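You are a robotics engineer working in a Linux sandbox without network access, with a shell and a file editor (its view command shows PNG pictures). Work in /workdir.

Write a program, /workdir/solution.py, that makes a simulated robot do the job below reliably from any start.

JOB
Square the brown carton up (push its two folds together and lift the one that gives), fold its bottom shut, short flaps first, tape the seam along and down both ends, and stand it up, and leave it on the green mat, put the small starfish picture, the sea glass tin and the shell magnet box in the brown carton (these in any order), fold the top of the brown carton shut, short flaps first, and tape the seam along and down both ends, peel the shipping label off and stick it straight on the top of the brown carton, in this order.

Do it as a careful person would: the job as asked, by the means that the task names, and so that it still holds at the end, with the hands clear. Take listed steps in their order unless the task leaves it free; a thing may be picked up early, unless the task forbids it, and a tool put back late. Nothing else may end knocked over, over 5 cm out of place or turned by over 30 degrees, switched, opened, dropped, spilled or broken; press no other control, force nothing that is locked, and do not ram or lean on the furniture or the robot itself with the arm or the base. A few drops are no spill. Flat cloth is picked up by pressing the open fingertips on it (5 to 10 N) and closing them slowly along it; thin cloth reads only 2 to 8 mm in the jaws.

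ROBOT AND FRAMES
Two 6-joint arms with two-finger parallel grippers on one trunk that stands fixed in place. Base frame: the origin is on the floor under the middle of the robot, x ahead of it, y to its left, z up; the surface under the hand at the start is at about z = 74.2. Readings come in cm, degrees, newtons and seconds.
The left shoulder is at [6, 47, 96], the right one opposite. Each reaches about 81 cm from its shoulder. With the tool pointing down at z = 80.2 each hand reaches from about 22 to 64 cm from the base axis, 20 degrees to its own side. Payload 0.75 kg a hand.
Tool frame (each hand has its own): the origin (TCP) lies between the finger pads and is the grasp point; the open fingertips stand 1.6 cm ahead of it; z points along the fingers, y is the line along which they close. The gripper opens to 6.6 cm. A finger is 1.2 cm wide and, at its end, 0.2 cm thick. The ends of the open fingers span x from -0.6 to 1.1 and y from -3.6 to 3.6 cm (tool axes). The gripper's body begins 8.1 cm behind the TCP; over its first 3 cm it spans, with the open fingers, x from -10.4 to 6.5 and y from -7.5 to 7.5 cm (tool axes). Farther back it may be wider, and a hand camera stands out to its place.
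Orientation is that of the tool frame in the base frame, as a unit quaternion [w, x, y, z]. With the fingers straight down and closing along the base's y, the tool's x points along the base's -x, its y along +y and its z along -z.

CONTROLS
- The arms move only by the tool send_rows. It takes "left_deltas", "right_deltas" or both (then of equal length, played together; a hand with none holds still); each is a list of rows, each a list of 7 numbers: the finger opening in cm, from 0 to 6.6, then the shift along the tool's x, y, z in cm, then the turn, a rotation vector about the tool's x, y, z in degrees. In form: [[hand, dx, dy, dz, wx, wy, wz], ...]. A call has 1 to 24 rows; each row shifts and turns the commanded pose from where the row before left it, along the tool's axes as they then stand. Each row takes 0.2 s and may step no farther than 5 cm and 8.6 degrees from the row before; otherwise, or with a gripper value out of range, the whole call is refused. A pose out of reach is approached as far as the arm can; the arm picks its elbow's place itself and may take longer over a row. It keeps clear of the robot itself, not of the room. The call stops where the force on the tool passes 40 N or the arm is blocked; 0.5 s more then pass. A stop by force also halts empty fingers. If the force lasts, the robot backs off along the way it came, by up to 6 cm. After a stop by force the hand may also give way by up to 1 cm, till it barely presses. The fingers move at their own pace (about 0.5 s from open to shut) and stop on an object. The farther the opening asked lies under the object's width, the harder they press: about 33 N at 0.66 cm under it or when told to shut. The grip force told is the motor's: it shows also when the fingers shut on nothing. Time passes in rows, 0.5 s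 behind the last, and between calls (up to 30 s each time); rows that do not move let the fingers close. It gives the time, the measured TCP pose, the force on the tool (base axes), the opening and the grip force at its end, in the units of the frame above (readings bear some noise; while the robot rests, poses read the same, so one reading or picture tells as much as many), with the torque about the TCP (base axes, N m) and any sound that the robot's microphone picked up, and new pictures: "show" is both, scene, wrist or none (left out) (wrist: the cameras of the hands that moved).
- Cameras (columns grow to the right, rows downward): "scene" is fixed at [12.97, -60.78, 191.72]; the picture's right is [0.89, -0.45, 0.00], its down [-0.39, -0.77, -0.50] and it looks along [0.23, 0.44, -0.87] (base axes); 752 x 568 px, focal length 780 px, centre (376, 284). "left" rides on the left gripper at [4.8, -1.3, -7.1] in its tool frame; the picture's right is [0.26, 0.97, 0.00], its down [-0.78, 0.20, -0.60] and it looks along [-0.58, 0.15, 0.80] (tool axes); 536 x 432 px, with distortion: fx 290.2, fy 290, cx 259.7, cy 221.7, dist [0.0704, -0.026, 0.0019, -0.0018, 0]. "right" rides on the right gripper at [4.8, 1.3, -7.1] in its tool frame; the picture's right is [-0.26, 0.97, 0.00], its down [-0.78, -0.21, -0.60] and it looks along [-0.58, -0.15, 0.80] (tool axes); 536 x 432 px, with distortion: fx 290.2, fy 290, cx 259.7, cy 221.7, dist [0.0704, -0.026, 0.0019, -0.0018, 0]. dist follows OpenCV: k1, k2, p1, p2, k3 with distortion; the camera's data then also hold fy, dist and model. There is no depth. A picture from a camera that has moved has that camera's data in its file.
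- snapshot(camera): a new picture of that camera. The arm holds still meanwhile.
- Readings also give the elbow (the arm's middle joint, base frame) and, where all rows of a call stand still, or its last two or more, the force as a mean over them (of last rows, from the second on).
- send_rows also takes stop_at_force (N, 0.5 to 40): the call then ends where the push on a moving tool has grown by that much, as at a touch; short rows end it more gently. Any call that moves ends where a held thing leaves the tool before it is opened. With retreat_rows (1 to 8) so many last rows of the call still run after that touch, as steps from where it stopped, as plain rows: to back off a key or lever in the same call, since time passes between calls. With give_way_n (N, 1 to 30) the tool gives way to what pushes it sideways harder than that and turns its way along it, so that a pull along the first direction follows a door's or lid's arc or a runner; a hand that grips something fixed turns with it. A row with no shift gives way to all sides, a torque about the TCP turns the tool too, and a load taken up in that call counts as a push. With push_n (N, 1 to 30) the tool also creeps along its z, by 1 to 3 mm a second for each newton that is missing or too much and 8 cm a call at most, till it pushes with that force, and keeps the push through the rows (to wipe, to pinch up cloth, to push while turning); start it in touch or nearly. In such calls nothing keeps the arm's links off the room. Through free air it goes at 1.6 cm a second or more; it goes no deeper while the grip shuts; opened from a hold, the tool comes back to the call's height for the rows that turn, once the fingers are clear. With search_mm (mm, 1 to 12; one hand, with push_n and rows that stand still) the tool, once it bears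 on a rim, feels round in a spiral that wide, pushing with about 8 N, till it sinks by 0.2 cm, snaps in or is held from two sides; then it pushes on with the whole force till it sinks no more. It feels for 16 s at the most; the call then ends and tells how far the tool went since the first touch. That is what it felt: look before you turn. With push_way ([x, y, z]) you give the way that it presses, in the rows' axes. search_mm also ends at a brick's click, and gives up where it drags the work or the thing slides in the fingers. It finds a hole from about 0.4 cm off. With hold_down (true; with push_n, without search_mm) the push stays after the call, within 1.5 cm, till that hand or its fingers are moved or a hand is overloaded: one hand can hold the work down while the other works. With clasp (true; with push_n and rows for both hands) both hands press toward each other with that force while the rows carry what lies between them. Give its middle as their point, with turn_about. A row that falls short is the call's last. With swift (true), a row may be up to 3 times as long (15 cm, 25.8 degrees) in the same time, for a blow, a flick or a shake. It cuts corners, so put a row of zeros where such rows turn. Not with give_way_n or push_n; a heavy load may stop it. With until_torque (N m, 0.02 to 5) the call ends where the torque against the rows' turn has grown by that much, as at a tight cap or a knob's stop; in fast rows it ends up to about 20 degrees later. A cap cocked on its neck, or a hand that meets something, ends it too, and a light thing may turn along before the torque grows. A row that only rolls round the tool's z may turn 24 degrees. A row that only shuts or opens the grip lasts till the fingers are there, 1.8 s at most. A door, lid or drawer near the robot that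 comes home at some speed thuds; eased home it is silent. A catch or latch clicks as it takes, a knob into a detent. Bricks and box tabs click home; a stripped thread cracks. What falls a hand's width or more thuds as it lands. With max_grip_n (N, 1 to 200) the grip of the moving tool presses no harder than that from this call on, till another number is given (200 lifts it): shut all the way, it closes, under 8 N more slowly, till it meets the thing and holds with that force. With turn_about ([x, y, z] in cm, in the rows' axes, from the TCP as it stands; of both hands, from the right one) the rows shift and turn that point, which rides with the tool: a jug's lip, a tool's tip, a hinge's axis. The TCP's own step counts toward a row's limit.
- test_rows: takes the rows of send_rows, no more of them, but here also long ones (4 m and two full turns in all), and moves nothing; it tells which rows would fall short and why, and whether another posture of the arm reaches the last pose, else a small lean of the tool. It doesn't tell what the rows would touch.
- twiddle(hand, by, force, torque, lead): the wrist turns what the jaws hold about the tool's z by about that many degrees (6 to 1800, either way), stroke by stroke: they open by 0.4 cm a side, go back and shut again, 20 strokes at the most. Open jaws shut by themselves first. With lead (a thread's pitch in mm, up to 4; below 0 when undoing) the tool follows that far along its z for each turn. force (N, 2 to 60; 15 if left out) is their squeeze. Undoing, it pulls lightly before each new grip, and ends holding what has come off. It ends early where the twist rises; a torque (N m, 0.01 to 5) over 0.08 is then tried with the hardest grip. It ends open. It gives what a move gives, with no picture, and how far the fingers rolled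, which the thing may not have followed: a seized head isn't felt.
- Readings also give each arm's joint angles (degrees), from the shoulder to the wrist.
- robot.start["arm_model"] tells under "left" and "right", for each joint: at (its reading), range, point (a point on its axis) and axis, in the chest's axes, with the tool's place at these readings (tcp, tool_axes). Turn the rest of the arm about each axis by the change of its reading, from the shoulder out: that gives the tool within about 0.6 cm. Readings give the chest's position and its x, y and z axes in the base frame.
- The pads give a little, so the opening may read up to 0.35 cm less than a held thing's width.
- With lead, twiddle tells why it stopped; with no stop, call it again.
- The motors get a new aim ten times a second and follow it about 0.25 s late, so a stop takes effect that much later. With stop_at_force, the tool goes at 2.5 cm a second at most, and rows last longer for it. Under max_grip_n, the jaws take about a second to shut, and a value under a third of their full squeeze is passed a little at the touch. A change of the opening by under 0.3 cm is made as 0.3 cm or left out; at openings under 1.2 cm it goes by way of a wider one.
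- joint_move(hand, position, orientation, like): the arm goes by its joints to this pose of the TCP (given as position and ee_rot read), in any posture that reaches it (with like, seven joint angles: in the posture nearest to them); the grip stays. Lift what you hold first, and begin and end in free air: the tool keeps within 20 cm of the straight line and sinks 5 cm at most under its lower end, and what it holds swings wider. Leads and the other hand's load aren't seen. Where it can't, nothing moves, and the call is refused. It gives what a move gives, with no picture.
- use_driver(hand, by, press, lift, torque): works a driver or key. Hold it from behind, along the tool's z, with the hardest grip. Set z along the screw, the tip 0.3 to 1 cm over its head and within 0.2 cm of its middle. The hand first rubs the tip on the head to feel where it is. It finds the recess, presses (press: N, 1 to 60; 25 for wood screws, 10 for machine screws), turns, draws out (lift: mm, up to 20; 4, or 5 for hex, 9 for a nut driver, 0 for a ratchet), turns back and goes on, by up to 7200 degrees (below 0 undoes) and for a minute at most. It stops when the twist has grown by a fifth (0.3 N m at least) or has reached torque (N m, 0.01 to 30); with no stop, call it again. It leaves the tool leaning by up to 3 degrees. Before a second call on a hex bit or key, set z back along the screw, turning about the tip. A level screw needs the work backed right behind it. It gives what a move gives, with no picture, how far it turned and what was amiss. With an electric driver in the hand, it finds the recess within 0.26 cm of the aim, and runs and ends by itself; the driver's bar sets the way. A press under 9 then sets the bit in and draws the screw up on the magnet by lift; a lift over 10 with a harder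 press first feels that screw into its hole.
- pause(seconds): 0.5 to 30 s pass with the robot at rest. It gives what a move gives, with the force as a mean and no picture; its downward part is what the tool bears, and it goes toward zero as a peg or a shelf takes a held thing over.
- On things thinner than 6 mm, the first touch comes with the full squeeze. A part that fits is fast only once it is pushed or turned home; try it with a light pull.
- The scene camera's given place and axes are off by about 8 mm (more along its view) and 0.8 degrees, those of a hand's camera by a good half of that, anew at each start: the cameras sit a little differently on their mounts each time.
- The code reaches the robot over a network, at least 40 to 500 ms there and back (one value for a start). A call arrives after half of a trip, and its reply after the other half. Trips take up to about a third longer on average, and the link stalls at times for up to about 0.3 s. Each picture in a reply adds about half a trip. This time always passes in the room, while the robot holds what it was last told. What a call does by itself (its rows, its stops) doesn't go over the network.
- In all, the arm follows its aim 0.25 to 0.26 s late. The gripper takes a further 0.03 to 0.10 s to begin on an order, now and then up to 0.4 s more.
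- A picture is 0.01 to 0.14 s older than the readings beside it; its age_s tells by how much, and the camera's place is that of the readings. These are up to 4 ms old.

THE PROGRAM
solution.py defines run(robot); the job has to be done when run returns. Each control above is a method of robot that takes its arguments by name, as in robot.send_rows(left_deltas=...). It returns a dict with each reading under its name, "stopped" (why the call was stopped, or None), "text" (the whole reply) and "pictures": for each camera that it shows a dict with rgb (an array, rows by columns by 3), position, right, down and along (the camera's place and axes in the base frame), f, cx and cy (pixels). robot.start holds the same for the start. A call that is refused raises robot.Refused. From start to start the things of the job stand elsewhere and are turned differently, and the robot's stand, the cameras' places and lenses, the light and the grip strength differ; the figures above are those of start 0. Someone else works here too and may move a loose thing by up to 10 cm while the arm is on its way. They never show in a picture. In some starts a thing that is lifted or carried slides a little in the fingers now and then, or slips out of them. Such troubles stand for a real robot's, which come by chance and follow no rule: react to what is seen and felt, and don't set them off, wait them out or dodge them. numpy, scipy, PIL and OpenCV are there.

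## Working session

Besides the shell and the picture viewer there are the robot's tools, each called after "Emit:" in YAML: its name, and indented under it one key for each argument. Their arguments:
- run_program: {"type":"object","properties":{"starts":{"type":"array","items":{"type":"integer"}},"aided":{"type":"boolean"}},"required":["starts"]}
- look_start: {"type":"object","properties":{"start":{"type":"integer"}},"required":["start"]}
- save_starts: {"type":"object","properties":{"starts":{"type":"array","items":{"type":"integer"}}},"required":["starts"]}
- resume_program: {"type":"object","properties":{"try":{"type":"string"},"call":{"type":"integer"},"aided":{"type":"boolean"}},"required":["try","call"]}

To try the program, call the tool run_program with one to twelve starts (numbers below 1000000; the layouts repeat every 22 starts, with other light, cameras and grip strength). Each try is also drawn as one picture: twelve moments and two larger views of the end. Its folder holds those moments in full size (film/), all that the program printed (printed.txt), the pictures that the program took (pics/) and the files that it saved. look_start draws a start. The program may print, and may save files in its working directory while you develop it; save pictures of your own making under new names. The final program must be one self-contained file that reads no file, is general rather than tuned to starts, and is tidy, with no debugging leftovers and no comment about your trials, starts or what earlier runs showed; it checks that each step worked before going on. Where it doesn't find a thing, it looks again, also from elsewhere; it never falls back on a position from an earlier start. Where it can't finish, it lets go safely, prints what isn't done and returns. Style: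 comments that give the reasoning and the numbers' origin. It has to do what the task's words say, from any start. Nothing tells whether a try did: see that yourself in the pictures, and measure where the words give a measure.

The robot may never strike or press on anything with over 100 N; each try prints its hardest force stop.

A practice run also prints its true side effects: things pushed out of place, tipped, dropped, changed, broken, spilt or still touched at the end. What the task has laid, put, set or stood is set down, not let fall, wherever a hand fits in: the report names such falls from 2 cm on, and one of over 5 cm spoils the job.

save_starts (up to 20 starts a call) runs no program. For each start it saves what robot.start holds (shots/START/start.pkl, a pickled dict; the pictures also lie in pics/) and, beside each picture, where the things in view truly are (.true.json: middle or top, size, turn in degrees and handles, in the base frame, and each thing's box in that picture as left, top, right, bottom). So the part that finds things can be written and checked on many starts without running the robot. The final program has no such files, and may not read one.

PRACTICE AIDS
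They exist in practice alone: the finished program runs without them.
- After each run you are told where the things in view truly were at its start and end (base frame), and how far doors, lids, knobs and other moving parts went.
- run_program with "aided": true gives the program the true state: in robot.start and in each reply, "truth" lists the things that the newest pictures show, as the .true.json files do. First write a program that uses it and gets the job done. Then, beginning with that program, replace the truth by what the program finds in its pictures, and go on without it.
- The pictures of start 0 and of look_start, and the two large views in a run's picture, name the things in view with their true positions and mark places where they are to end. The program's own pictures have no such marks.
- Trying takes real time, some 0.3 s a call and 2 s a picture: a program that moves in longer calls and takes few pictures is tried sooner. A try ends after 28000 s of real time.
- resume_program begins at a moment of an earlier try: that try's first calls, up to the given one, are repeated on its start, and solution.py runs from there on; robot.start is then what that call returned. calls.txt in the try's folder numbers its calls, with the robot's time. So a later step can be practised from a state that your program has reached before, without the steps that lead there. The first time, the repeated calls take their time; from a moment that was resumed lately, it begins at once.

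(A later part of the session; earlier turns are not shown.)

```bash
cd /workdir && cat src/a_geom.py src/b_arm.py
```

```text
import numpy as np
import cv2
from scipy.spatial.transform import Rotation

# ----------------------------------------------------------------------------
# Geometry.  Lengths are in cm, angles in degrees, poses are 4 x 4 matrices.
# ----------------------------------------------------------------------------
X, Y, Z = np.eye(3)
SIGNS = np.array([(a, b, c) for a in (-1, 1) for b in (-1, 1) for c in (-1, 1)])
inv = np.linalg.inv
norm = np.linalg.norm


class Trouble(Exception):
    """A step did not work."""


class Shortfall(Trouble):
    """An arm did not get where it was sent."""


class Slipped(Trouble):
    """A hand has lost what it held."""


def vec(*a):
    return np.array(a, float)


def unit(v):
    return np.asarray(v, float) / norm(v)


def cos(deg):
    return np.cos(np.radians(deg))


def sin(deg):
    return np.sin(np.radians(deg))


def wrap(deg, period=360):
    return (deg + period / 2) % period - period / 2


def heading(v):
    return np.degrees(np.arctan2(v[1], v[0]))


def rot(axis, deg):
    return rot_exp(unit(axis) * deg)


def rot_exp(w):
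    return cv2.Rodrigues(np.radians(np.asarray(w, float)))[0]


def rot_log(R):
    return np.degrees(Rotation.from_matrix(R).as_rotvec())


def axes(z, x=None, y=None):
    """The rotation with this z axis and with x (or y) as near to the given one as can be."""
    z = unit(z)
    x = unit(np.cross(y, z)) if x is None else unit(x - z * (x @ z))
    return np.column_stack([x, np.cross(z, x), z])


def pose(p=(0, 0, 0), R=np.eye(3)):
    M = np.eye(4)
    M[:3, :3], M[:3, 3] = R, p
    return M


def place(M, p):
    return np.asarray(p, float) @ M[:3, :3].T + M[:3, 3]


def level_pose(x, y, turn, z=0.0):
    return pose((x, y, z), rot(Z, turn))


def block(M, half):
    return place(M, SIGNS * half)


def shifted(M, d):
    return pose(M[:3, 3] + d, M[:3, :3])


def blend(A, B, t):
    return pose(A[:3, 3] * (1 - t) + B[:3, 3] * t, A[:3, :3] @ rot_exp(rot_log(A[:3, :3].T @ B[:3, :3]) * t))


def steps_between(A, B, step, turn):
    far, angle = norm(A[:3, 3] - B[:3, 3]), norm(rot_log(A[:3, :3].T @ B[:3, :3]))
    return int(max(1, np.ceil(far / step), np.ceil(angle / turn)))


def densify(paths, step, turn):
    """Fill in poses along paths of equal length, which stay in time with each other."""
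    out = [[] for _ in paths]
    for i in range(len(paths[0]) - 1):
        n = max(steps_between(p[i], p[i + 1], step, turn) for p in paths)
        for o, p in zip(out, paths):
            o += [blend(p[i], p[i + 1], k / n) for k in range(1, n + 1)]
    return out


def solve(misses, start, scale, rounds=8):
    """Gauss-Newton: the numbers that make the misses least, where misses far over scale count little."""
    p = vec(*start)
    for _ in range(rounds):
        now = misses(p)
        slopes = np.array([(misses(p + d) - now) / 1e-5 for d in 1e-5 * np.eye(len(p))])
        weighted = slopes / (1 + (now / scale) ** 2)
        p = p - np.linalg.solve(weighted @ slopes.T + 1e-9 * np.eye(len(p)), weighted @ now)
    return p


# ----------------------------------------------------------------------------
# The arms: kinematics, collision model and a planner for moves in free air.
# Link lengths and ranges are those of robot.start["arm_model"].
# ----------------------------------------------------------------------------
TABLE = 74.0
LINKS = (((0, 0, 0), Z), ((0, 0, 0), Y), ((6, 0, 30), Y), ((0, 0, 20), Z), ((0, 0, 10), Y), ((0, 0, 10.5), Z))
LOW, HIGH = vec(-175, -104, 2, -175, -105, -175), vec(175, 70, 178, 175, 126, 175)
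SWEEP = vec(1, 1, 0.8, 0.35, 0.4, 0.25)  # about the cm that the hand sweeps for a degree of each joint
GIVE = vec(0.33, 0.2, 0.22, 0.6, 0.3, 2.5)  # degrees that each joint yields to a N m (lag against torque read)
TIP = vec(0.25, 0, 1.6)  # middle of the fingertips, tool frame
PLINTH = (pose((-10, 0, 70)), vec(26, 70, 14))  # the robot's own platform


PARK = vec(-60, -15, 125, 0, 55, 0)  # beside the table, out of the scene camera's way


def tip_at(p, R):
    return pose(p - R @ TIP, R)


def pointing(toward, tilt, x):
    """Tool axes with the fingers tipped from straight down toward a level direction, and the camera's side at x."""
    return axes(toward * sin(tilt) - Z * cos(tilt), x=x)


class Arm:
    def __init__(self, name):
        self.name = name
        self.side = 1 if name == "left" else -1
        self.shoulder = vec(6, 47 * self.side, 96)
        self.signs = vec(-1, 1, 1, -1, 1, -1) if name == "left" else np.ones(6)
        self.camera = pose((4.8, -1.26 * self.side, -7.14),
                           axes((-0.577, 0.153 * self.side, 0.802), x=vec(0.256 * self.side, 0.967, 0)))
        self.adjust(np.zeros(16))
        self.q = self.q_read = self.read = self.motors = self.told = self.sent = self.force = None
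        self.width = self.grip = 6.6
        self.lean, self.trim = np.zeros(6), np.zeros(6)  # see command()
        self.push = np.zeros(3)  # force to exert, base axes
        self.carry()

    def carry(self, least=-1.0, balls=(), weight=0.0, balance=TIP, point=TIP):
        """Say what the hand holds (tool frame): the opening under which it is lost, its shape as balls
        (x, y, z, radius), its weight and where that acts, and the point that works on other things.
        """
        self.least, self.load = least, np.reshape(balls, (-1, 4))
        self.weight, self.balance, self.point = weight, balance, point

    def adjust(self, errors):
        """Take on the calibration: what the joints' zeros, the shoulder and the camera's seat are off by."""
        self.zero = errors[:6]
        self.base = pose(self.shoulder + errors[6:9], rot_exp((*errors[9:11], 0)))
        self.mount = pose(errors[11:14], rot_exp((*errors[14:], 0))) @ self.camera

    def take_reading(self, reply):
        w, x, y, z = reply[self.name + "_ee_rot"]
        self.told = pose(reply[self.name + "_position"], Rotation.from_quat([x, y, z, w]).as_matrix())
        self.motors = np.delete(np.array(reply[self.name + "_joint angles"], float), 2)  # the third never turns
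        self.q_read = self.motors + self.zero
        self.read = self.fk(self.q_read)
        self.force = np.array(reply[self.name + "_wrist_force"], float)
        self.width = reply[self.name + "_gripper_width"]

    @property
    def aim(self):
        return self.fk(self.q)

    def frames(self, Q):
        """Origins and axes of the six joints and of the tool, for each row of joint angles."""
        A = np.radians(np.atleast_2d(Q) * self.signs)
        p, R, out = np.tile(self.base[:3, 3], (len(A), 1)), np.tile(self.base[:3, :3], (len(A), 1, 1)), []
        for k, (offset, axis) in enumerate(LINKS):
            p = p + R @ vec(*offset)
            R = R @ Rotation.from_rotvec(A[:, k:k + 1] * axis).as_matrix()
            out.append((p, R))
        return out + [(p + 9.5 * R[:, :, 2], R)]

    def fk(self, q):
        p, R = self.frames(q)[-1]
        return pose(p[0], R[0])

    def ik(self, M):
        """Both elbow-up solutions (wrist flipped or not), and the reach that is left over."""
        M = inv(self.base) @ M
        w = M[:3, 3] - 20 * M[:3, 2]
        upper, fore, kink = np.hypot(6, 30), 30.0, heading((30, 6))
        d = np.clip(norm(w), 5, upper + fore - 1e-3)
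        waist = heading(w)
        bend = np.degrees(np.arccos((d * d - upper ** 2 - fore ** 2) / (2 * upper * fore)))
        lift = np.degrees(np.arccos((d * d + upper ** 2 - fore ** 2) / (2 * upper * d)))
        shoulder, elbow = heading((w[2], norm(w[:2]))) - lift - kink, bend + kink
        W = (rot(Z, waist) @ rot(Y, shoulder + elbow)).T @ M[:3, :3]
        a, b, c = heading(W[:2, 2]), np.degrees(np.arccos(np.clip(W[2, 2], -1, 1))), heading((-W[2, 0], W[2, 1]))
        wrists = ((a, b, c), (wrap(a + 180), -b, wrap(c + 180)))
        return [vec(waist, shoulder, elbow, *t) * self.signs for t in wrists], upper + fore - norm(w)

    def lag(self):
        """How far the working point is short of its aim."""
        return place(self.aim, self.point) - place(self.read, self.point)

    def reaching(self, point):
        """The easiest pose with the fingertips at a point: tipped away from the shoulder, short of a straight wrist."""
        away = (point - self.shoulder) * (1, 1, 0)
        return tip_at(point, pointing(unit(away), np.interp(norm(away), (32, 54), (3, 25)), -away))

    def follow(self, q, path):
        """Joint angles along the path, from q on, and their least margin to a limit in degrees."""
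        Q, margin = [], np.inf
        for M in path:
            options, spare = self.ik(M)
            q = min((q + wrap(s - q) for s in options), key=lambda s: np.abs(s - q).sum())
            margin = min(margin, (q - self.zero - LOW).min(), (HIGH - q + self.zero).min(), 5 * spare)
            Q.append(q)
        return np.array(Q), margin

    def leads_into(self, path):
        """Whether the hand is at the start of a path, in a posture that keeps all of it in range."""
        near = steps_between(self.aim, path[0], 3, 12) == 1
        return near and self.follow(self.q, densify([[self.aim] + path], 1, 3)[0])[1] >= 0

    def posture(self, path):
        """Joint angles along a path in the wrist posture that keeps all of it in range, and their margin."""
        dense = [path[0]] + densify([path], 3, 6)[0]
        options = [self.follow(q, dense) for q in self.ik(path[0])[0]]
        return max(options, key=lambda o: 100 * min(o[1], 8) - np.abs((o[0][0] - self.q) * SWEEP).sum())

    def room(self, path, boxes):
        """The least room in cm to obstacles, to joint limits and to a straight wrist; the fingers may touch the table."""
        Q, margin = self.posture(path)
        return min(margin / 4, np.abs(Q[:, 4]).min() / 7, self.clearance(Q, boxes, fingers=False).min())

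    def roomiest(self, paths, boxes, enough):
        """The first path that has room enough, or else the one with the most."""
        rooms = []
        for path in paths:
            rooms.append(self.room(path, boxes))
            if rooms[-1] >= enough:
                break
        return paths[int(np.argmax(rooms))]

    def command(self, q):
        """The pose to send so that the joints come to rest at q.

        Each joint stays behind its command by its friction, on the side that it last moved to, and
        the shoulder also sags with the arm's weight.  The figures are a fit to the joint readings
        after free moves; uncorrected they come to 2 cm at full reach.  trim holds the remainder.
        """
        self.lean = np.clip(self.lean + (q - self.q) / 0.2, -1, 1)
        self.q = q
        f = self.frames(q)
        out = [(f[k][0][0] - self.shoulder) @ f[0][1][0, :, 0] for k in (2, 4, 6)]
        weight = vec(0.091, 0.1, 0.042) @ out  # N m at the shoulder, from elbow, wrist and tool
        friction = vec(0.12, 0.52 + 0.055 * weight, 0.36, 0.18, 0.2, 0.2)
        sag = vec(0, 0.145 * weight - 0.45, 0.1, 0, 0, 0)
        at = f[6][0][0] + np.array([self.point, self.balance]) @ f[6][1][0].T
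        forces = np.array([self.push, self.weight * Z])
        torque = [(R[0] @ axis) @ np.cross(at - p[0], forces).sum(0) / 100 for (p, R), (_, axis) in zip(f, LINKS)]
        motors = q - self.zero + self.lean * friction - sag + self.trim + GIVE * self.signs * torque
        return pose(self.shoulder) @ inv(self.base) @ self.fk(motors)

    def balls(self, Q):
        """Centres and radii of balls that cover fingers, gripper, cameras, load and links."""
        w = self.grip / 2
        hand = [(x, s * (w + y), z, r) for s in (-1, 1)
                for x, y, z, r in ((0.25, 0.2, 1, 0.7), (0, 0.7, -1.5, 1.2), (0, 1.3, -5, 2))]
        hand += [(0, y, -10.3, 2.6) for y in (-5, 0, 5)]
        hand += [(-7.6, 0, -10.6, 3.2), (-4, 0, -12, 2.5), (4.8, 0, -8.8, 2.4), (0, 0, -14.5, 3.6), (0, 0, -20, 4)]
        hand = np.vstack([hand, self.load])
        f = self.frames(Q)
        centres, radii = [f[6][0][:, None] + np.einsum("nij,kj->nki", f[6][1], hand[:, :3])], list(hand[:, 3])
        for a, b, shares, r in ((2, 4, (0, 0.2, 0.4, 0.6, 0.8), 4), (1, 2, (0.4, 0.7), 5)):
            centres.append(np.stack([f[a][0] * (1 - t) + f[b][0] * t for t in shares], 1))
            radii += [r] * len(shares)
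        return np.concatenate(centres, 1), np.array(radii)

    def shape(self):
        """Corners of convex parts that cover the arm as it stands: the two fingers first."""
        f = [pose(p[0], R[0]) for p, R in self.frames(self.q_read)]
        fingers = [np.vstack([block(f[6] @ pose((0.25, s * (self.width / 2 + 0.15), 1.5)), (1.0, 0.4, 0.3)),
                              block(f[6] @ pose((0, s * (self.width / 2 + 1.5), -6)), (2.8, 2.0, 0.1))]) for s in (-1, 1)]
        hand = [block(f[6] @ pose((x, 0, z)), half) for x, z, half in
                ((0, -9.5, (3.5, 8, 3.5)), (-2, -11.5, (9.5, 3.5, 4)), (0, -18, (4, 4.5, 6)))]
        return fingers + hand + [np.vstack([block(f[a], 4.5), block(f[b], 5.5)]) for a, b in ((4, 2), (2, 1))]

    def clearance(self, Q, boxes, other=None, fingers=True):
        """Free space round the arm for each row of joint angles; boxes are (pose, half sizes)."""
        P, r = self.balls(Q)
        free = (P[..., 2] - TABLE - r)[:, 0 if fingers else 6:].min(1)
        base = (pose(self.shoulder - Z * 6), vec(9, 9, 10))
        for M, half in [PLINTH, base] + boxes:
            e = np.abs((P - M[:3, 3]) @ M[:3, :3]) - half
            gaps = norm(np.maximum(e, 0), axis=-1) + np.minimum(e.max(-1), 0) - r
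            free = np.minimum(free, gaps[:, :-2 if M is base[0] else None].min(1))  # the upper arm sits on the base
        # From about 0.15 N m on, a load swivels between the fingers: that counts as an obstacle too.
        twist = np.cross(self.balance, self.frames(Q)[-1][1][:, 2])[:, 1] * self.weight
        free = np.minimum(free, 15 - np.abs(twist))
        if other:
            C, s = other.balls(other.q_read)
            free = np.minimum(free, (norm(P[:, :, None] - C[0], axis=-1) - r[:, None] - s).min((1, 2)) - 1.5)
        return free


def joint_line(corners, step):
    out = [corners[0][None]]
    for a, b in zip(corners, corners[1:]):
        out.append(np.linspace(a, b, int(np.abs((b - a) * SWEEP).sum() / step) + 2)[1:])
    return np.vstack(out)


def plan(start, goal, clearance, margin=3.0):
    """Corners of a short joint path that keeps the margin, except close to its two ends."""
    ends = clearance(np.array([start, goal]))

    def is_free(corners):
        Q = joint_line(corners, 3)
        allowed = [c - 0.3 + 0.12 * np.abs((Q - q) * SWEEP).sum(1) for c, q in zip(ends, (start, goal))]
        return (clearance(Q) >= np.minimum(margin, np.minimum(*allowed))).all()

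    if is_free([start, goal]):
        return [start, goal]
    rng = np.random.default_rng(0)
    for spread in (6, 12, 24, 48):
        detours = []
        for k in range(300):
            shares = [rng.uniform(0.2, 0.8)] if k % 2 else [rng.uniform(0, 0.3), rng.uniform(0.7, 1)]
            aside = spread * (rng.normal(size=6) / np.sqrt(SWEEP) - vec(0, 1, 0, 0, 0, 0))  # upward, on average
            vias = [start + (goal - start) * t + aside + rng.normal(size=6) * spread / 2 for t in shares]
            detours.append([start] + [np.clip(q, LOW + 8, HIGH - 8) for q in vias] + [goal])
        for corners in sorted(detours, key=lambda c: norm(np.diff(c, axis=0) * SWEEP, axis=1).sum()):
            if is_free(corners):
                return corners
    raise Trouble("no free way for the arm")


class Mover:
    """Moves both arms to poses in the base frame."""

    def __init__(self, robot):
        self.robot = robot
        self.left, self.right = self.arms = Arm("left"), Arm("right")
        self.heard = ""  # the sounds since a step last cleared this
        self.take(robot.start)
        for arm in self.arms:
            arm.q = arm.q_read

    def take(self, reply):
        self.reply = reply
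        self.heard += "".join(line for line in reply.get("text", "").splitlines() if line.startswith("heard"))
        for arm in self.arms:
            arm.take_reading(reply)

    def other(self, arm):
        return self.left if arm is self.right else self.right

    def obstacles(self):
        return []

    def jump(self, arm, q):
        """Go straight to joint angles, by the joints.  False if the robot refuses that."""
        sent = arm.command(q)
        x, y, z, w = Rotation.from_matrix(sent[:3, :3]).as_quat().tolist()
        try:
            self.take(self.robot.joint_move(hand=arm.name, position=sent[:3, 3].tolist(), orientation=[w, x, y, z],
                                            like=np.insert(q - arm.zero, 2, 0).tolist()))
        except self.robot.Refused:
            return False
        arm.sent = sent
        return True

    def anchor(self, arm):
        """Rows are relative, so the commanded pose has to be known: a joint move in place sets it."""
        arm.trim, arm.sent = np.zeros(6), arm.told
        self.jump(arm, arm.q_read)

    def play(self, tracks, push=None, **options):
        """Play joint paths of equal length, {arm: rows of joint angles}; push ramps to {arm: force}."""
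        arms, done, count = list(tracks), 0, len(next(iter(tracks.values())))
        ramps = {arm: np.linspace(arm.push, force, count + 1)[1:] for arm, force in (push or {}).items()}
        while done < count:
            rows, index = {arm: [] for arm in arms}, []
            for k in range(done, count):
                if len(index) > 21:  # a call takes 24 rows, and a step may have to be split in three
                    break
                for arm, ramp in ramps.items():
                    arm.push = ramp[k]
                split = densify([[arm.sent, arm.command(tracks[arm][k])] for arm in arms], 4.9, 8.4)
                for arm, poses in zip(arms, split):
                    for M in poses:
                        D, arm.sent = inv(arm.sent) @ M, M
                        rows[arm].append([float(arm.grip), *D[:3, 3].tolist(), *rot_log(D[:3, :3]).tolist()])
                index += [k] * len(split[0])
            self.take(self.robot.send_rows(**{arm.name + "_deltas": rows[arm] for arm in arms}, **options))
            done, stopped = index[-1] + 1, self.reply["stopped"]
            if stopped:  # that makes the measured pose the commanded one, also for a hand that was holding still
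                for arm in self.arms:
                    arm.q, arm.sent = arm.q_read if arm in arms else arm.q, arm.told
                holding = {arm: arm.push for arm in self.arms if arm not in arms and arm.push.any()}
                if holding and "held thing left" in stopped:
                    self.press(holding)
            for arm in arms:
                if arm.width < arm.least:
                    arm.carry()
                    arm.push = 0 * Z
                    raise Slipped("the %s hand lost its hold" % arm.name)
            if stopped:
                if "held thing left" not in stopped:
                    raise (Shortfall if "blocked" in stopped else Trouble)("the arm was stopped: " + stopped)
                # That stop also comes when card slides out from between open fingers, which does no harm.
                done = int(np.argmin(sum(np.abs((tracks[arm][:done] - arm.q) * SWEEP).sum(1) for arm in arms))) + 1
                done = min(max(done, index[0] + 1), count - 1) if index[0] < count - 1 else count
            elif "out of reach" in self.reply["text"]:
                goals = {arm: tracks[arm][done - 1] for arm in arms}
                for arm in arms:
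                    self.anchor(arm)
                if any(steps_between(arm.read, arm.fk(q), 3, 12) > 1 or np.abs(arm.q - q).max() > 45 for arm, q in goals.items()):
                    raise Shortfall("a pose was out of reach")
                for arm, q in goals.items():
                    arm.q = q

    def go(self, paths, step=2.0, turn=6.0, **options):
        """Straight moves through {arm: pose or list of poses}; step and turn are those of one row."""
        lists = [[arm.aim] + (p if isinstance(p, list) else [p]) for arm, p in paths.items()]
        tracks = {}
        for arm, path in zip(paths, densify(lists, step, turn)):
            tracks[arm], margin = arm.follow(arm.q, path)
            if margin < 0:
                raise Trouble("the path is out of the %s arm's range" % arm.name)
        self.play(tracks, **options)

    def nudge(self, arm, d, step=1.0):
        self.go({arm: shifted(arm.aim, d)}, step)

    def settle(self, *arms, within=0.2):
        """In free air: take out what the readings show to be left of the lag."""
        for _ in range(3):
            off = [arm for arm in arms if norm(arm.read[:3, 3] - arm.aim[:3, 3]) > within]
            if not off:
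                break
            for arm in off:
                miss = arm.q - arm.q_read
                arm.trim = np.clip(arm.trim + miss, -3, 3)
                arm.lean = np.clip(arm.lean + miss / 0.4, -1, 1)
            self.play({arm: [arm.q] * 2 for arm in off})

    def press(self, forces, rows=5, **options):
        self.play({arm: np.array([arm.q] * rows) for arm in forces}, forces, **options)

    def feel(self, arm, way, reach):
        """Step along a way till the hand falls behind, and leave the aim at the touch.  False if nothing is there.

        The forces read are mostly friction; 5 mm of lag are about 2 N.
        """
        first, lags = arm.aim, []
        for gone in np.arange(0.8, reach, 0.35):
            self.go({arm: shifted(first, way * gone)}, 0.2)
            lags.append(arm.lag() @ way)
            if lags[-1] > min(lags[-4:]) + 0.5:
                arm.q = arm.follow(arm.q, [shifted(first, way * (gone - lags[-1] + min(lags[-4:])))])[0][0]
                return True
        return False

    def let_up(self, *arms):
        """End a push before the hands move on, or they would drag what they pressed."""
        self.go({arm: shifted(arm.aim, -0.8 * unit(arm.push)) for arm in arms}, 0.3, push={arm: 0 * Z for arm in arms})

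    def set_grip(self, width, *arms, **options):
        for arm in arms:
            arm.grip = width
        self.play({arm: np.array([arm.q] * 3) for arm in arms}, **options)

    def travel(self, arm, goal, then=(), grip=None):
        """Go round all obstacles to joint angles, or to a pose in a posture that suits the poses to come."""
        if goal.ndim == 2:
            (goal, *_), margin = arm.posture([goal] + list(then))
            if margin < 0:
                raise Trouble("the path is out of the %s arm's range" % arm.name)
        arm.grip, arm.trim, boxes = arm.grip if grip is None else grip, arm.trim / 2, self.obstacles()
        for last_try in (False, False, True):
            corners = plan(arm.q, goal, lambda Q: arm.clearance(Q, boxes, self.other(arm)))
            try:
                return self.trace(arm, corners)
            except Shortfall:
                if last_try:
                    raise

    def trace(self, arm, corners):
        """Follow straight lines between joint angles."""
        rows, step = [], 2 if arm.weight > 2 else 3.5  # far out, the shoulder cannot lift a load fast
        for leg in zip(corners, corners[1:]):
            Q = joint_line(leg, 0.6)
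            p, R = arm.frames(Q)[-1]
            straight, last = np.nonzero(np.abs(Q[:, 4]) < 12)[0], 0
            for k in range(1, len(Q)):
                if len(straight) and k == straight[0] + 1:  # rows cannot steer a wrist that is nearly straight
                    self.play({arm: rows + [Q[k - 1]]})
                    rows, last = [], straight[-1] if self.jump(arm, Q[straight[-1]]) else k - 1
                if k > last and (k == len(Q) - 1 or np.trace(R[last].T @ R[k + 1]) < 1 + 2 * cos(7.3)
                                 or norm(p[k + 1] - p[last]) > step or np.abs(Q[k + 1] - Q[last]).max() > 9):
                    rows, last = rows + [Q[k]], k
        self.play({arm: rows or [corners[-1]]})

    def approach(self, paths, grip):
        """Bring the hands to the first poses of {arm: path}."""
        for arm, path in paths.items():
            self.travel(arm, path[0], path[1:], grip)
        self.settle(*paths)

    def park(self, *arms):
        for arm in arms:
            if np.abs(arm.q - PARK).max() > 5:
                self.travel(arm, PARK)
```

```bash
cd /workdir && cat src/c_view.py src/d_things.py src/e_calib.py
```

```text
# ----------------------------------------------------------------------------
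# Pictures: colour maps, and the fit of a painted model to them.
# ----------------------------------------------------------------------------
def ramp(value, low, high):
    return np.clip((value - low) / (high - low), 0, 1)


def tones(log):
    """Log colour as brightness, at half weight because shadows change it, and two ratios that they do not."""
    return log.mean(-1) / 2, log[..., 0] - log[..., 1], log[..., 2] - log[..., 1]


class View:
    """A picture, straightened to that of a pinhole camera, and the camera's pose."""

    def __init__(self, picture):
        f = picture["f"]
        self.K = np.array([[f, 0, picture["cx"]], [0, picture.get("fy", f), picture["cy"]], [0, 0, 1]])
        self.rgb = cv2.undistort(np.ascontiguousarray(picture["rgb"]), self.K, vec(*picture.get("dist", [0] * 5)))
        self.pose = pose(picture["position"], axes(picture["along"], x=vec(*picture["right"])))
        self.clear = cv2.erode(np.float32(self.rgb.max(2) > 0), np.ones((7, 7)), borderValue=0)
        log = np.log(cv2.GaussianBlur(self.rgb.astype(np.float32), (0, 0), 0.7) + 8)
        self.shade, self.redness, self.blueness = _, red, blue = tones(log)
        # The cameras' colour casts move the ratios by under 0.1.
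        self.card = ramp(red - blue, 0.2, 0.4)  # carton 0.55, tape 1.0, table and paper under 0.2
        self.paper = 1 - self.card
        self.orange = ramp(red - blue, 0.7, 0.9)
        self.blue = ramp(blue - red, 0.3, 0.5) * ramp(blue, 0.1, 0.18)  # the gun's hub and handle
        self.teal = ramp(-red, 0.15, 0.3) * ramp(blue, -0.09, -0.04) * ramp(-blue, -0.2, -0.13)
        green = ramp(-red - blue, 0.2, 0.45) * ramp(-blue, 0.02, 0.07)
        self.green = cv2.morphologyEx(green, cv2.MORPH_CLOSE, np.ones((5, 5)))  # across the mat's grid lines

        self.mat = np.maximum(self.green, self.card / 2)  # under the carton there may or may not be mat

    def hide(self, shapes):
        """Leave out what these parts of the robot may cover, except where it has a thing's colour."""
        coloured = np.maximum.reduce([self.card, self.green, self.blue, self.teal]) > 0.5
        self.clear *= (self.paint([(corners, 1) for corners in shapes]) == 0) | coloured

    def pixels(self, points):
        c = place(inv(self.pose), points) @ self.K.T
        return c[..., :2] / np.maximum(c[..., 2:], 0.1)

    def at_level(self, pixels, z):
        pixels = np.asarray(pixels, float)
        rays = np.concatenate([pixels, np.ones_like(pixels[..., :1])], -1) @ (self.pose[:3, :3] @ inv(self.K)).T
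        return self.pose[:3, 3] + rays * (z - self.pose[2, 3]) / np.minimum(rays[..., 2:], -1e-3)

    def sample(self, image, points, border=cv2.BORDER_CONSTANT):
        uv = self.pixels(points).astype(np.float32).reshape(-1, points.shape[-2], 2)
        out = cv2.remap(image, uv[..., 0], uv[..., 1], cv2.INTER_LINEAR, borderMode=border)
        return out.reshape(points.shape[:-1] + image.shape[2:])

    def outline(self, corners):
        """The convex outline in pixels of a set of corners, without what lies behind the camera."""
        depth = (corners - self.pose[:3, 3]) @ self.pose[:3, 2] - 3
        if depth.min() < 0:
            i, k = np.nonzero((depth[:, None] > 0) & (depth < 0))
            cuts = corners[i] + (corners[k] - corners[i]) * (depth[i] / (depth[i] - depth[k]))[:, None]
            corners = np.vstack([corners[depth > 0], cuts])
        return cv2.convexHull(self.pixels(corners).astype(np.float32))[:, 0] if len(corners) else np.zeros((1, 2))

    def paint(self, parts, corner=(0, 0), size=None, scale=1.0):
        """The number of the last of the parts, (corners, number), that covers each pixel of a window."""
        image = np.zeros(size or self.clear.shape, np.uint8)
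        for corners, number in parts:
            points = (self.outline(corners) + 0.5 - corner) * scale - 0.5
            cv2.fillPoly(image, [np.round(points * 16).astype(np.int32)], number, shift=4)
        return image

    def search(self, kind, centre, reach, turns, cell, hidden=False):
        """Correlate a thing's pattern with the picture seen from above: the best (x, y, turn) and its score."""
        image = np.dstack([getattr(self, name) for name in kind.maps])
        shown = (self.clear > 0) & np.logical_not(hidden)
        image = np.where(shown[..., None], image, np.median(image[shown], 0)).astype(np.float32)
        pattern, corner = kind.pattern(cell)
        spare, best = int(reach / cell), (None, -np.inf)
        xs, ys = (corner[k] + cell * np.arange(-spare, pattern.shape[1 - k] + spare) for k in (0, 1))
        spots = np.stack(np.meshgrid(xs, ys, [kind.level]), -1)[:, :, 0]
        for turn in turns:
            M = level_pose(*centre[:2], turn)
            seen = cv2.GaussianBlur(self.sample(image, place(M, spots), cv2.BORDER_REPLICATE), (0, 0), 0.2 / cell)
            gain = cv2.matchTemplate(seen, pattern, cv2.TM_CCOEFF) / ((pattern - pattern.mean((0, 1))) ** 2).sum()
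            likeness = cv2.matchTemplate(seen, pattern, cv2.TM_CCOEFF_NORMED) ** 2 + 1e-6
            score = 2 * gain * likeness / (likeness + gain ** 2)  # 1 only for the same pattern at the same contrast
            row, column = np.unravel_index(score.argmax(), score.shape)
            if score.max() > best[1]:
                best = vec(*place(M, cell * vec(column - spare, row - spare, 0))[:2], turn), score.max()
        return best

    def find(self, kind, centre, reach, hidden):
        """The pose of a thing within reach of centre, or None if it is not there or not fully in the picture."""
        rough, _ = self.search(kind, centre, reach, kind.turns, 0.4, hidden)
        fine, self.score = self.search(kind, rough, 1.2, rough[2] + np.arange(-7, 7.1, 1), 0.1, hidden)
        corners = np.vstack([corners for corners, _ in kind.at(level_pose(*fine))])
        if self.score < 0.6 or self.sample(self.clear, corners[None]).mean() < 0.7:
            return None
        return level_pose(*fine)

    def match(self, maps, parts_of, start, spread, levels=(8, 4, 2, 1)):
        """Fit the numbers of a model, known to about spread, so that its parts 1, 2... cover maps 1, 2...

        Gauss-Newton on blurred pictures, from coarse to fine.  Returns the numbers and the share of
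        the model's visible area that agrees with the picture.
        """
        p, spread, shape = vec(*start), vec(*spread), np.array(self.clear.shape[::-1])

        def corners(p):
            return np.clip(self.pixels(np.vstack([c for c, _ in parts_of(p)])), -shape, 2 * shape)

        for level in levels:
            at = corners(p)
            low = np.clip(at.min(0) - 5 * level - 3, 0, shape - 8).astype(int)
            size = np.maximum((np.minimum(at.max(0) + 5 * level + 3, shape) - low) // level, 1).astype(int)
            window = np.s_[low[1]:low[1] + size[1] * level, low[0]:low[0] + size[0] * level]

            def shrink(image):
                return cv2.GaussianBlur(cv2.resize(image, tuple(size), interpolation=cv2.INTER_AREA), (0, 0), 1)

            def painted(p):
                image = self.paint(parts_of(p), low, (3 * size[1], 3 * size[0]), 3 / level)
                return np.array([shrink(np.float32(image == k + 1)) for k in range(len(maps))])

            care = shrink(self.clear[window])
            seen = np.array([shrink((m * self.clear)[window]) for m in maps]) / np.maximum(care, 0.05)
            nudges = [d / 100 for d in np.diag(spread)]
            nudges = [d * min(100, level / max(norm(corners(p + d) - at, axis=1).mean(), 1e-6)) / 2 for d in nudges]
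            for _ in range(8):
                model = painted(p)
                slopes = np.array([((painted(p + d) - painted(p - d)) * care).ravel() / (2 * d.sum()) for d in nudges])
                weight = 0.5 * level ** 2  # at full size this trusts each 15 px of outline to 0.7 px
                step = np.linalg.solve(weight * slopes @ slopes.T + np.diag(spread ** -2),
                                       weight * slopes @ ((seen - model) * care).ravel() + (start - p) / spread ** 2)
                p = p + step
                if (np.abs(step) < 0.2 * np.sum(nudges, 0)).all():
                    break
        self.misfit = float((np.abs(seen - model) * care).sum() * level ** 2)
        return p, float((np.minimum(seen, model) * care).sum() / max((model * care).sum(), 20))


# ----------------------------------------------------------------------------
# The things of the job, as measured in pictures of them.
# ----------------------------------------------------------------------------
MAT = 74.2  # height of the mat's top
HALF_LONG, HALF_SHORT, HALF_WALL, FLAP, CARD = 11.0, 7.5, 4.8, 7.45, 0.35


def slab(xs, ys, zs):
    return np.array([(x, y, z) for x in xs for y in ys for z in np.atleast_1d(zs)], float)


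def drum(x, y, radius, zs):
    return np.array([(x + radius * cos(a), y + radius * sin(a), z) for a in range(0, 360, 15) for z in np.atleast_1d(zs)])


def box(xs, ys, top, M=np.eye(4)):
    """An obstacle that stands on the table: its pose and half sizes."""
    low, high = vec(xs[0], ys[0], TABLE), vec(xs[1], ys[1], top)
    return M @ pose((low + high) / 2), (high - low) / 2


class Kind:
    """A thing's looks: convex parts, each with the values that it has in the named maps of a View.

    Its frame lies on the floor, so z is the height that a part has while the thing is on the table.
    Without maps the values are colours, for a light in which the table reads 150.
    """

    def __init__(self, name, level, parts, boxes=(), maps=None, turns=range(0, 360, 10)):
        self.name, self.level, self.parts, self.boxes, self.turns = name, level, parts, boxes, turns
        self.maps = maps or ("shade", "redness", "blueness")
        self.values = [v if maps else tones(np.log(vec(*v) / 150)) for _, v in parts]

    def at(self, M):
        return [(place(M, corners), int(np.argmax(v)) + 1) for corners, v in self.parts]

    def pattern(self, cell):
        """The thing from above with a rim of table round it, and the place of the first pixel."""
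        corners = np.vstack([c[:, :2] for c, _ in self.parts])
        low, size = corners.min(0) - 0.8, np.round((np.ptp(corners, axis=0) + 1.6) / cell).astype(int) + 1
        image = np.zeros((4 * size[1], 4 * size[0], len(self.maps)), np.float32)
        for (c, _), value in zip(self.parts, self.values):
            outline = cv2.convexHull(np.float32((c[:, :2] - low) / cell * 4 + 1.5))
            cv2.fillPoly(image, [np.round(outline * 16).astype(np.int32)], [float(v) for v in value], shift=4)
        return cv2.GaussianBlur(cv2.resize(image, tuple(size), interpolation=cv2.INTER_AREA), (0, 0), 0.2 / cell), low


WHITE = (205, 200, 198)
GREEN_MAT = Kind("green mat", MAT, [(slab((-15, 15), (-22, 22), MAT), [1])], maps=["mat"], turns=range(-30, 31, 3))
FLAT_CARTON = Kind("carton", 75, [(slab((-18.7, 18.7), (-12.3, 12.3), 75), [1])], maps=["card"], turns=range(-180, 0, 3))
TIN = Kind("sea glass tin", 77.6, [(drum(0, 0, 2.7, 77.6), WHITE), (drum(0, 0, 2.4, 77.6), (95, 160, 170))],
           [box((-2.7, 2.7), (-2.7, 2.7), 77.6)], turns=[0])
MAGNETS = Kind("shell magnet box", 77.2,
               [(slab((-4, 4), (-2.5, 2.5), 77.2), WHITE), (slab((-4, 4), (-2.5, -1), 77.2), (125, 168, 175)),
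                (slab((-3.3, 3.3), (0.5, 1.3), 77.2), (150, 148, 148))], [box((-4, 4), (-2.5, 2.5), 77.2)])
PICTURE = Kind("starfish picture", 76.6,  # sky, sea, surf, sand, the starfish and a piece of glass
               [(slab((-5, 5), ys, 76.6), colour) for ys, colour in (((1.2, 2.6), (185, 198, 205)), (
                   (-0.7, 1.2), (140, 178, 190)), ((-1.8, -0.7), WHITE), ((-2.6, -1.8), (220, 200, 170)))]
               + [(place(level_pose(2.3, 0.1, a), slab((0, 2), (-0.5, 0.5), 76.6)), (205, 175, 140)) for a in range(10, 360, 72)]
               + [(drum(-2.8, -0.7, 0.9, 76.6), (135, 188, 165))],
               [box((-5, 5), (-2.6, 2.6), 77.2)])
# x runs from the handle to the roll; the roll's axis is upright while the gun lies on the table.
GUN = Kind("tape gun", 79, [(slab((-15.35, -2.2), (-2.7, -0.7), (75.8, 77.9)), (1, 0)),
                            (drum(3.9, 0.8, 5.4, (74.6, 79.4)), (0, 1)), (drum(3.9, 0.8, 3.7, 79.6), (1, 0))],
           [box((-15.5, 0), (-3, -0.4), 78.2), box((6, 15.5), (-6.5, 2), 80)]
           + [box((-5.4, 5.4), (-2.7, 2.7), 80, level_pose(3.9, 0.8, a)) for a in (0, 60, 120)], maps=["blue", "orange"])
# The label on its feeder; its end with the bar code stands free from x = -5.7 to -2.2.
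LABEL = Kind("shipping label", 81.5,
             [(slab((-2.2, 8), (-5.7, 5.7), 81.5), (65, 65, 78)), (slab((-5.7, 5.7), (-3.8, 3.8), 81.5), WHITE),
              (slab((-4.4, -2.3), (-2.9, 2.9), 81.5), (135, 133, 131)), (slab((-0.8, 0.3), (-3.1, 3.1), 81.5), (190, 150, 145))],
             [box((-2.4, 8.6), (-6, 6), 81.6), box((-5.7, 0), (-3.8, 3.8), 81.6)])
ITEMS = (PICTURE, MAGNETS, TIN)


class Carton:
    """The carton's state.  Its frame has x along the long walls and z toward the flaps that are worked on.

    It lies on a long wall (flat at skew 2, square at 90), or stands on its top flaps, or on its bottom.
    flaps are the angles of the short (-x, +x) and the long flaps (-y, +y): 0 is straight, 90 is shut.
    """

    def __init__(self, stance, x, y, turn, skew=90, flaps=(0, 0, 0, 0)):
        self.stance, self.x, self.y, self.turn, self.skew, self.flaps = stance, x, y, turn, skew, tuple(flaps)

    def but(self, **changes):
        return Carton(**{**vars(self), **changes})

    def changed(self, p):
        """With x, y, turn, skew and perhaps the flaps changed by these amounts."""
        flaps = np.add(self.flaps, p[4:]) if len(p) > 4 else self.flaps
        return Carton(self.stance, self.x + p[0], self.y + p[1], self.turn + p[2], self.skew + p[3], flaps)

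    def squared(self, skew):
        """Opened to this skew while its lower wall stays where it is."""
        return self.changed((*self.frame[:2, 0] * HALF_SHORT * (cos(skew) - cos(self.skew)), 0, skew - self.skew))

    @property
    def frame(self):
        if self.stance == "lying":
            return level_pose(self.x, self.y, self.turn, MAT + CARD + HALF_SHORT * sin(self.skew)) @ pose(R=rot(X, 90))
        foot = FLAP + 0.15 if self.stance == "on flaps" else CARD / 2
        return level_pose(self.x, self.y, self.turn, MAT + foot + HALF_WALL)

    @property
    def rim(self):
        return self.frame @ pose(Z * HALF_WALL)

    @property
    def top(self):
        """On the shut flaps."""
        return self.frame @ pose(Z * (HALF_WALL + CARD / 2))

    def parts(self):
        across, frame, parts = vec(cos(self.skew), sin(self.skew), 0), self.frame, []
        sides = [(s * HALF_LONG * X, across * HALF_SHORT, s * np.cross(across, Z)) for s in (-1, 1)]
        sides += [(s * HALF_SHORT * across, X * HALF_LONG, s * Y) for s in (-1, 1)]
        for (middle, along, out), angle in zip(sides, self.flaps):
            spans = [(middle - Z * HALF_WALL, Z * 2 * HALF_WALL, out)]
            spans += [(middle + Z * HALF_WALL, (Z * cos(angle) - out * sin(angle)) * FLAP, out * cos(angle) + Z * sin(angle))]
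            spans += [(middle - Z * HALF_WALL, -out * FLAP, -Z) if self.stance == "on bottom" else
                      (middle - Z * HALF_WALL, -Z * FLAP, out)]
            for foot, span, face in spans:
                corners = foot + out * CARD / 2 + (SIGNS + (0, 1, 0)) @ np.array([along, span / 2, face * CARD / 2])
                parts.append((place(frame, corners), 2))
        return parts

    def bounds(self):
        corners = place(inv(self.frame), np.vstack([c for c, _ in self.parts()]))
        low, high = corners.min(0), corners.max(0)
        return self.frame @ pose((low + high) / 2), (high - low) / 2

    def boxes(self):
        """The carton as obstacles; flaps that are spread count by themselves, as a hand may go under them."""
        boxes = [self.but(flaps=np.maximum(self.flaps, 0)).bounds()]
        for angle, (corners, _) in zip(self.flaps, self.parts()[1::3]):
            edges = (corners[[4, 2, 1]] - corners[0]).T / 2
            if angle < -10:
                boxes.append((pose(corners.mean(0), edges / norm(edges, axis=0)), norm(edges, axis=0)))
        return boxes


# ----------------------------------------------------------------------------
# Calibration.  The hands lie degrees off their readings because the joints'
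# zeros are off.  The mat's 2 cm grid shows where a hand's camera truly is, so a
# few pictures of it give those errors, and with them the hands' places to 1 mm.
# ----------------------------------------------------------------------------
ARM_DOUBT = vec(1, 0.5, 0.5, 2.5, 1.8, 2.5, 0.6, 0.3, 0.25, 0.3, 0.3, 0.4, 0.4, 0.25, 0.4, 0.4)  # for Arm.adjust
MAT_DOUBT = vec(2, 2, 1)


def read_grid(view, mat, carton):
    """Rays to the grid's lines, the axis across each line and its place on that axis; None if unclear."""
    shade = cv2.GaussianBlur(np.log(view.rgb[..., 0].astype(np.float32) + 8), (0, 0), 0.8)
    green = cv2.morphologyEx(np.float32(view.green > 0.5), cv2.MORPH_CLOSE, np.ones((9, 9)))
    slope = cv2.Sobel(shade, -1, 1, 0) + 1j * cv2.Sobel(shade, -1, 0, 1)
    real, imaginary, total = (cv2.GaussianBlur(np.float32(a), (0, 0), 2)
                              for a in ((slope ** 2).real, (slope ** 2).imag, abs(slope) ** 2))
    on_line = (cv2.morphologyEx(shade, cv2.MORPH_TOPHAT, np.ones((7, 7))) > 0.2) & (np.hypot(real, imaginary) > 0.8 * total)
    row, column = np.nonzero(on_line & (cv2.erode(green, np.ones((7, 7))) > 0))
    if len(row) < 500:
        return None
    some = np.linspace(0, len(row) - 1, 1500).astype(int)
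    row, column, each = row[some], column[some], np.arange(len(some))
    angle = np.arctan2(imaginary[row, column], real[row, column]) / 2
    rays = np.column_stack([column, row, np.ones(len(row))]) @ inv(view.K).T
    normals = np.cross(rays, np.column_stack([-np.sin(angle), np.cos(angle), 0 * angle]))
    normals /= norm(normals, axis=1)[:, None]

    # The lines' directions give the camera's turn, their spacing its height and their phase its place in a cell.
    top = shifted(mat, MAT * Z)
    guess = inv(top) @ view.pose
    R = guess[:3, :3]
    for scale in (0.1, 0.03):
        across = 1 - np.abs(normals @ R.T)[:, :2].argmin(1)
        R = rot_exp(solve(lambda w: (normals @ (rot_exp(w) @ R).T)[each, 1 - across], np.zeros(3), scale)) @ R
    down = rays @ R.T
    offsets, heights = down[each, across] / -down[:, 2], guess[2, 3] + np.arange(-2.5, 2.5, 0.04)
    waves = np.array([[np.exp(1j * np.pi * h * offsets[across == k]).sum() for k in (0, 1)] for h in heights])
    best = np.abs(waves).sum(1).argmax()
    first = vec(*(guess[:2, 3] + wrap(-np.angle(waves[best]) / np.pi - guess[:2, 3], 2)), heights[best], 0, 0, 0)

    def camera(p):
        return pose(p[:3], rot_exp(p[3:]) @ R)

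    def misses(p):
        at, pixel = on_grid(camera(p), rays, across)
        return wrap(at, 2) / pixel

    fit = solve(misses, first, 1.5, 15)
    good = np.abs(misses(fit)) < 2.5
    if good.mean() < 0.8 or min((across[good] == k).sum() for k in (0, 1)) < 150:
        return None

    # Which cell it is, the edges of mat and carton tell.
    parts, wrong = GREEN_MAT.at(mat) + carton.parts(), {}
    for cell in [(dx, dy, 0) for dx in range(-6, 7, 2) for dy in range(-6, 7, 2)]:
        view.pose = top @ pose(cell) @ camera(fit)
        model = view.paint(parts)
        wrong[cell] = ((((model == 1) != (green > 0)) | (model == 2) & (view.card < 0.5)) * view.clear).sum()
    cell, second = sorted(wrong, key=wrong.get)[:2]
    if wrong[second] < wrong[cell] + 1200:
        return None
    at, _ = on_grid(pose(cell) @ camera(fit), rays, across)
    return rays[good][::4], across[good][::4], 2 * np.round(at[good][::4] / 2)


def on_grid(camera, rays, across):
    """Where rays meet the mat, on the given axes, and the size of a pixel there."""
    down = rays @ camera[:3, :3].T
    far = -camera[2, 3] / down[:, 2]
    return camera[across, 3] + far * down[np.arange(len(rays)), across], far / 290


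def calibrate(arms, sightings, mat):
    """Adjust the arms to sightings, (arm, motors, *read_grid()); returns the mat's pose and those that fit."""
    def apply(p):
        for arm, errors in zip(arms, p[3:].reshape(2, -1)):
            arm.adjust(errors * ARM_DOUBT)
        x, y, turn = p[:3] * MAT_DOUBT
        return mat @ level_pose(x, y, turn)

    def misses(p):
        to_mat, out = inv(shifted(apply(p), MAT * Z)), []
        for arm, motors, rays, across, lines in sightings:
            at, pixel = on_grid(to_mat @ arm.fk(motors + arm.zero) @ arm.mount, rays, across)
            out.append((at - lines) / pixel)
        return out

    while True:
        # A picture's pixels share their errors, so each counts as uncertain by 4 px.
        p = solve(lambda p: np.concatenate([np.concatenate(misses(p)) / 4, p]), np.zeros(35), 5, 5)
        rough = [np.abs(m).mean() for m in misses(p)]
        if max(rough) < 1.6 or len(sightings) < 4:
            return apply(p), sightings
        sightings = [s for s, r in zip(sightings, rough) if r < max(rough)]
```

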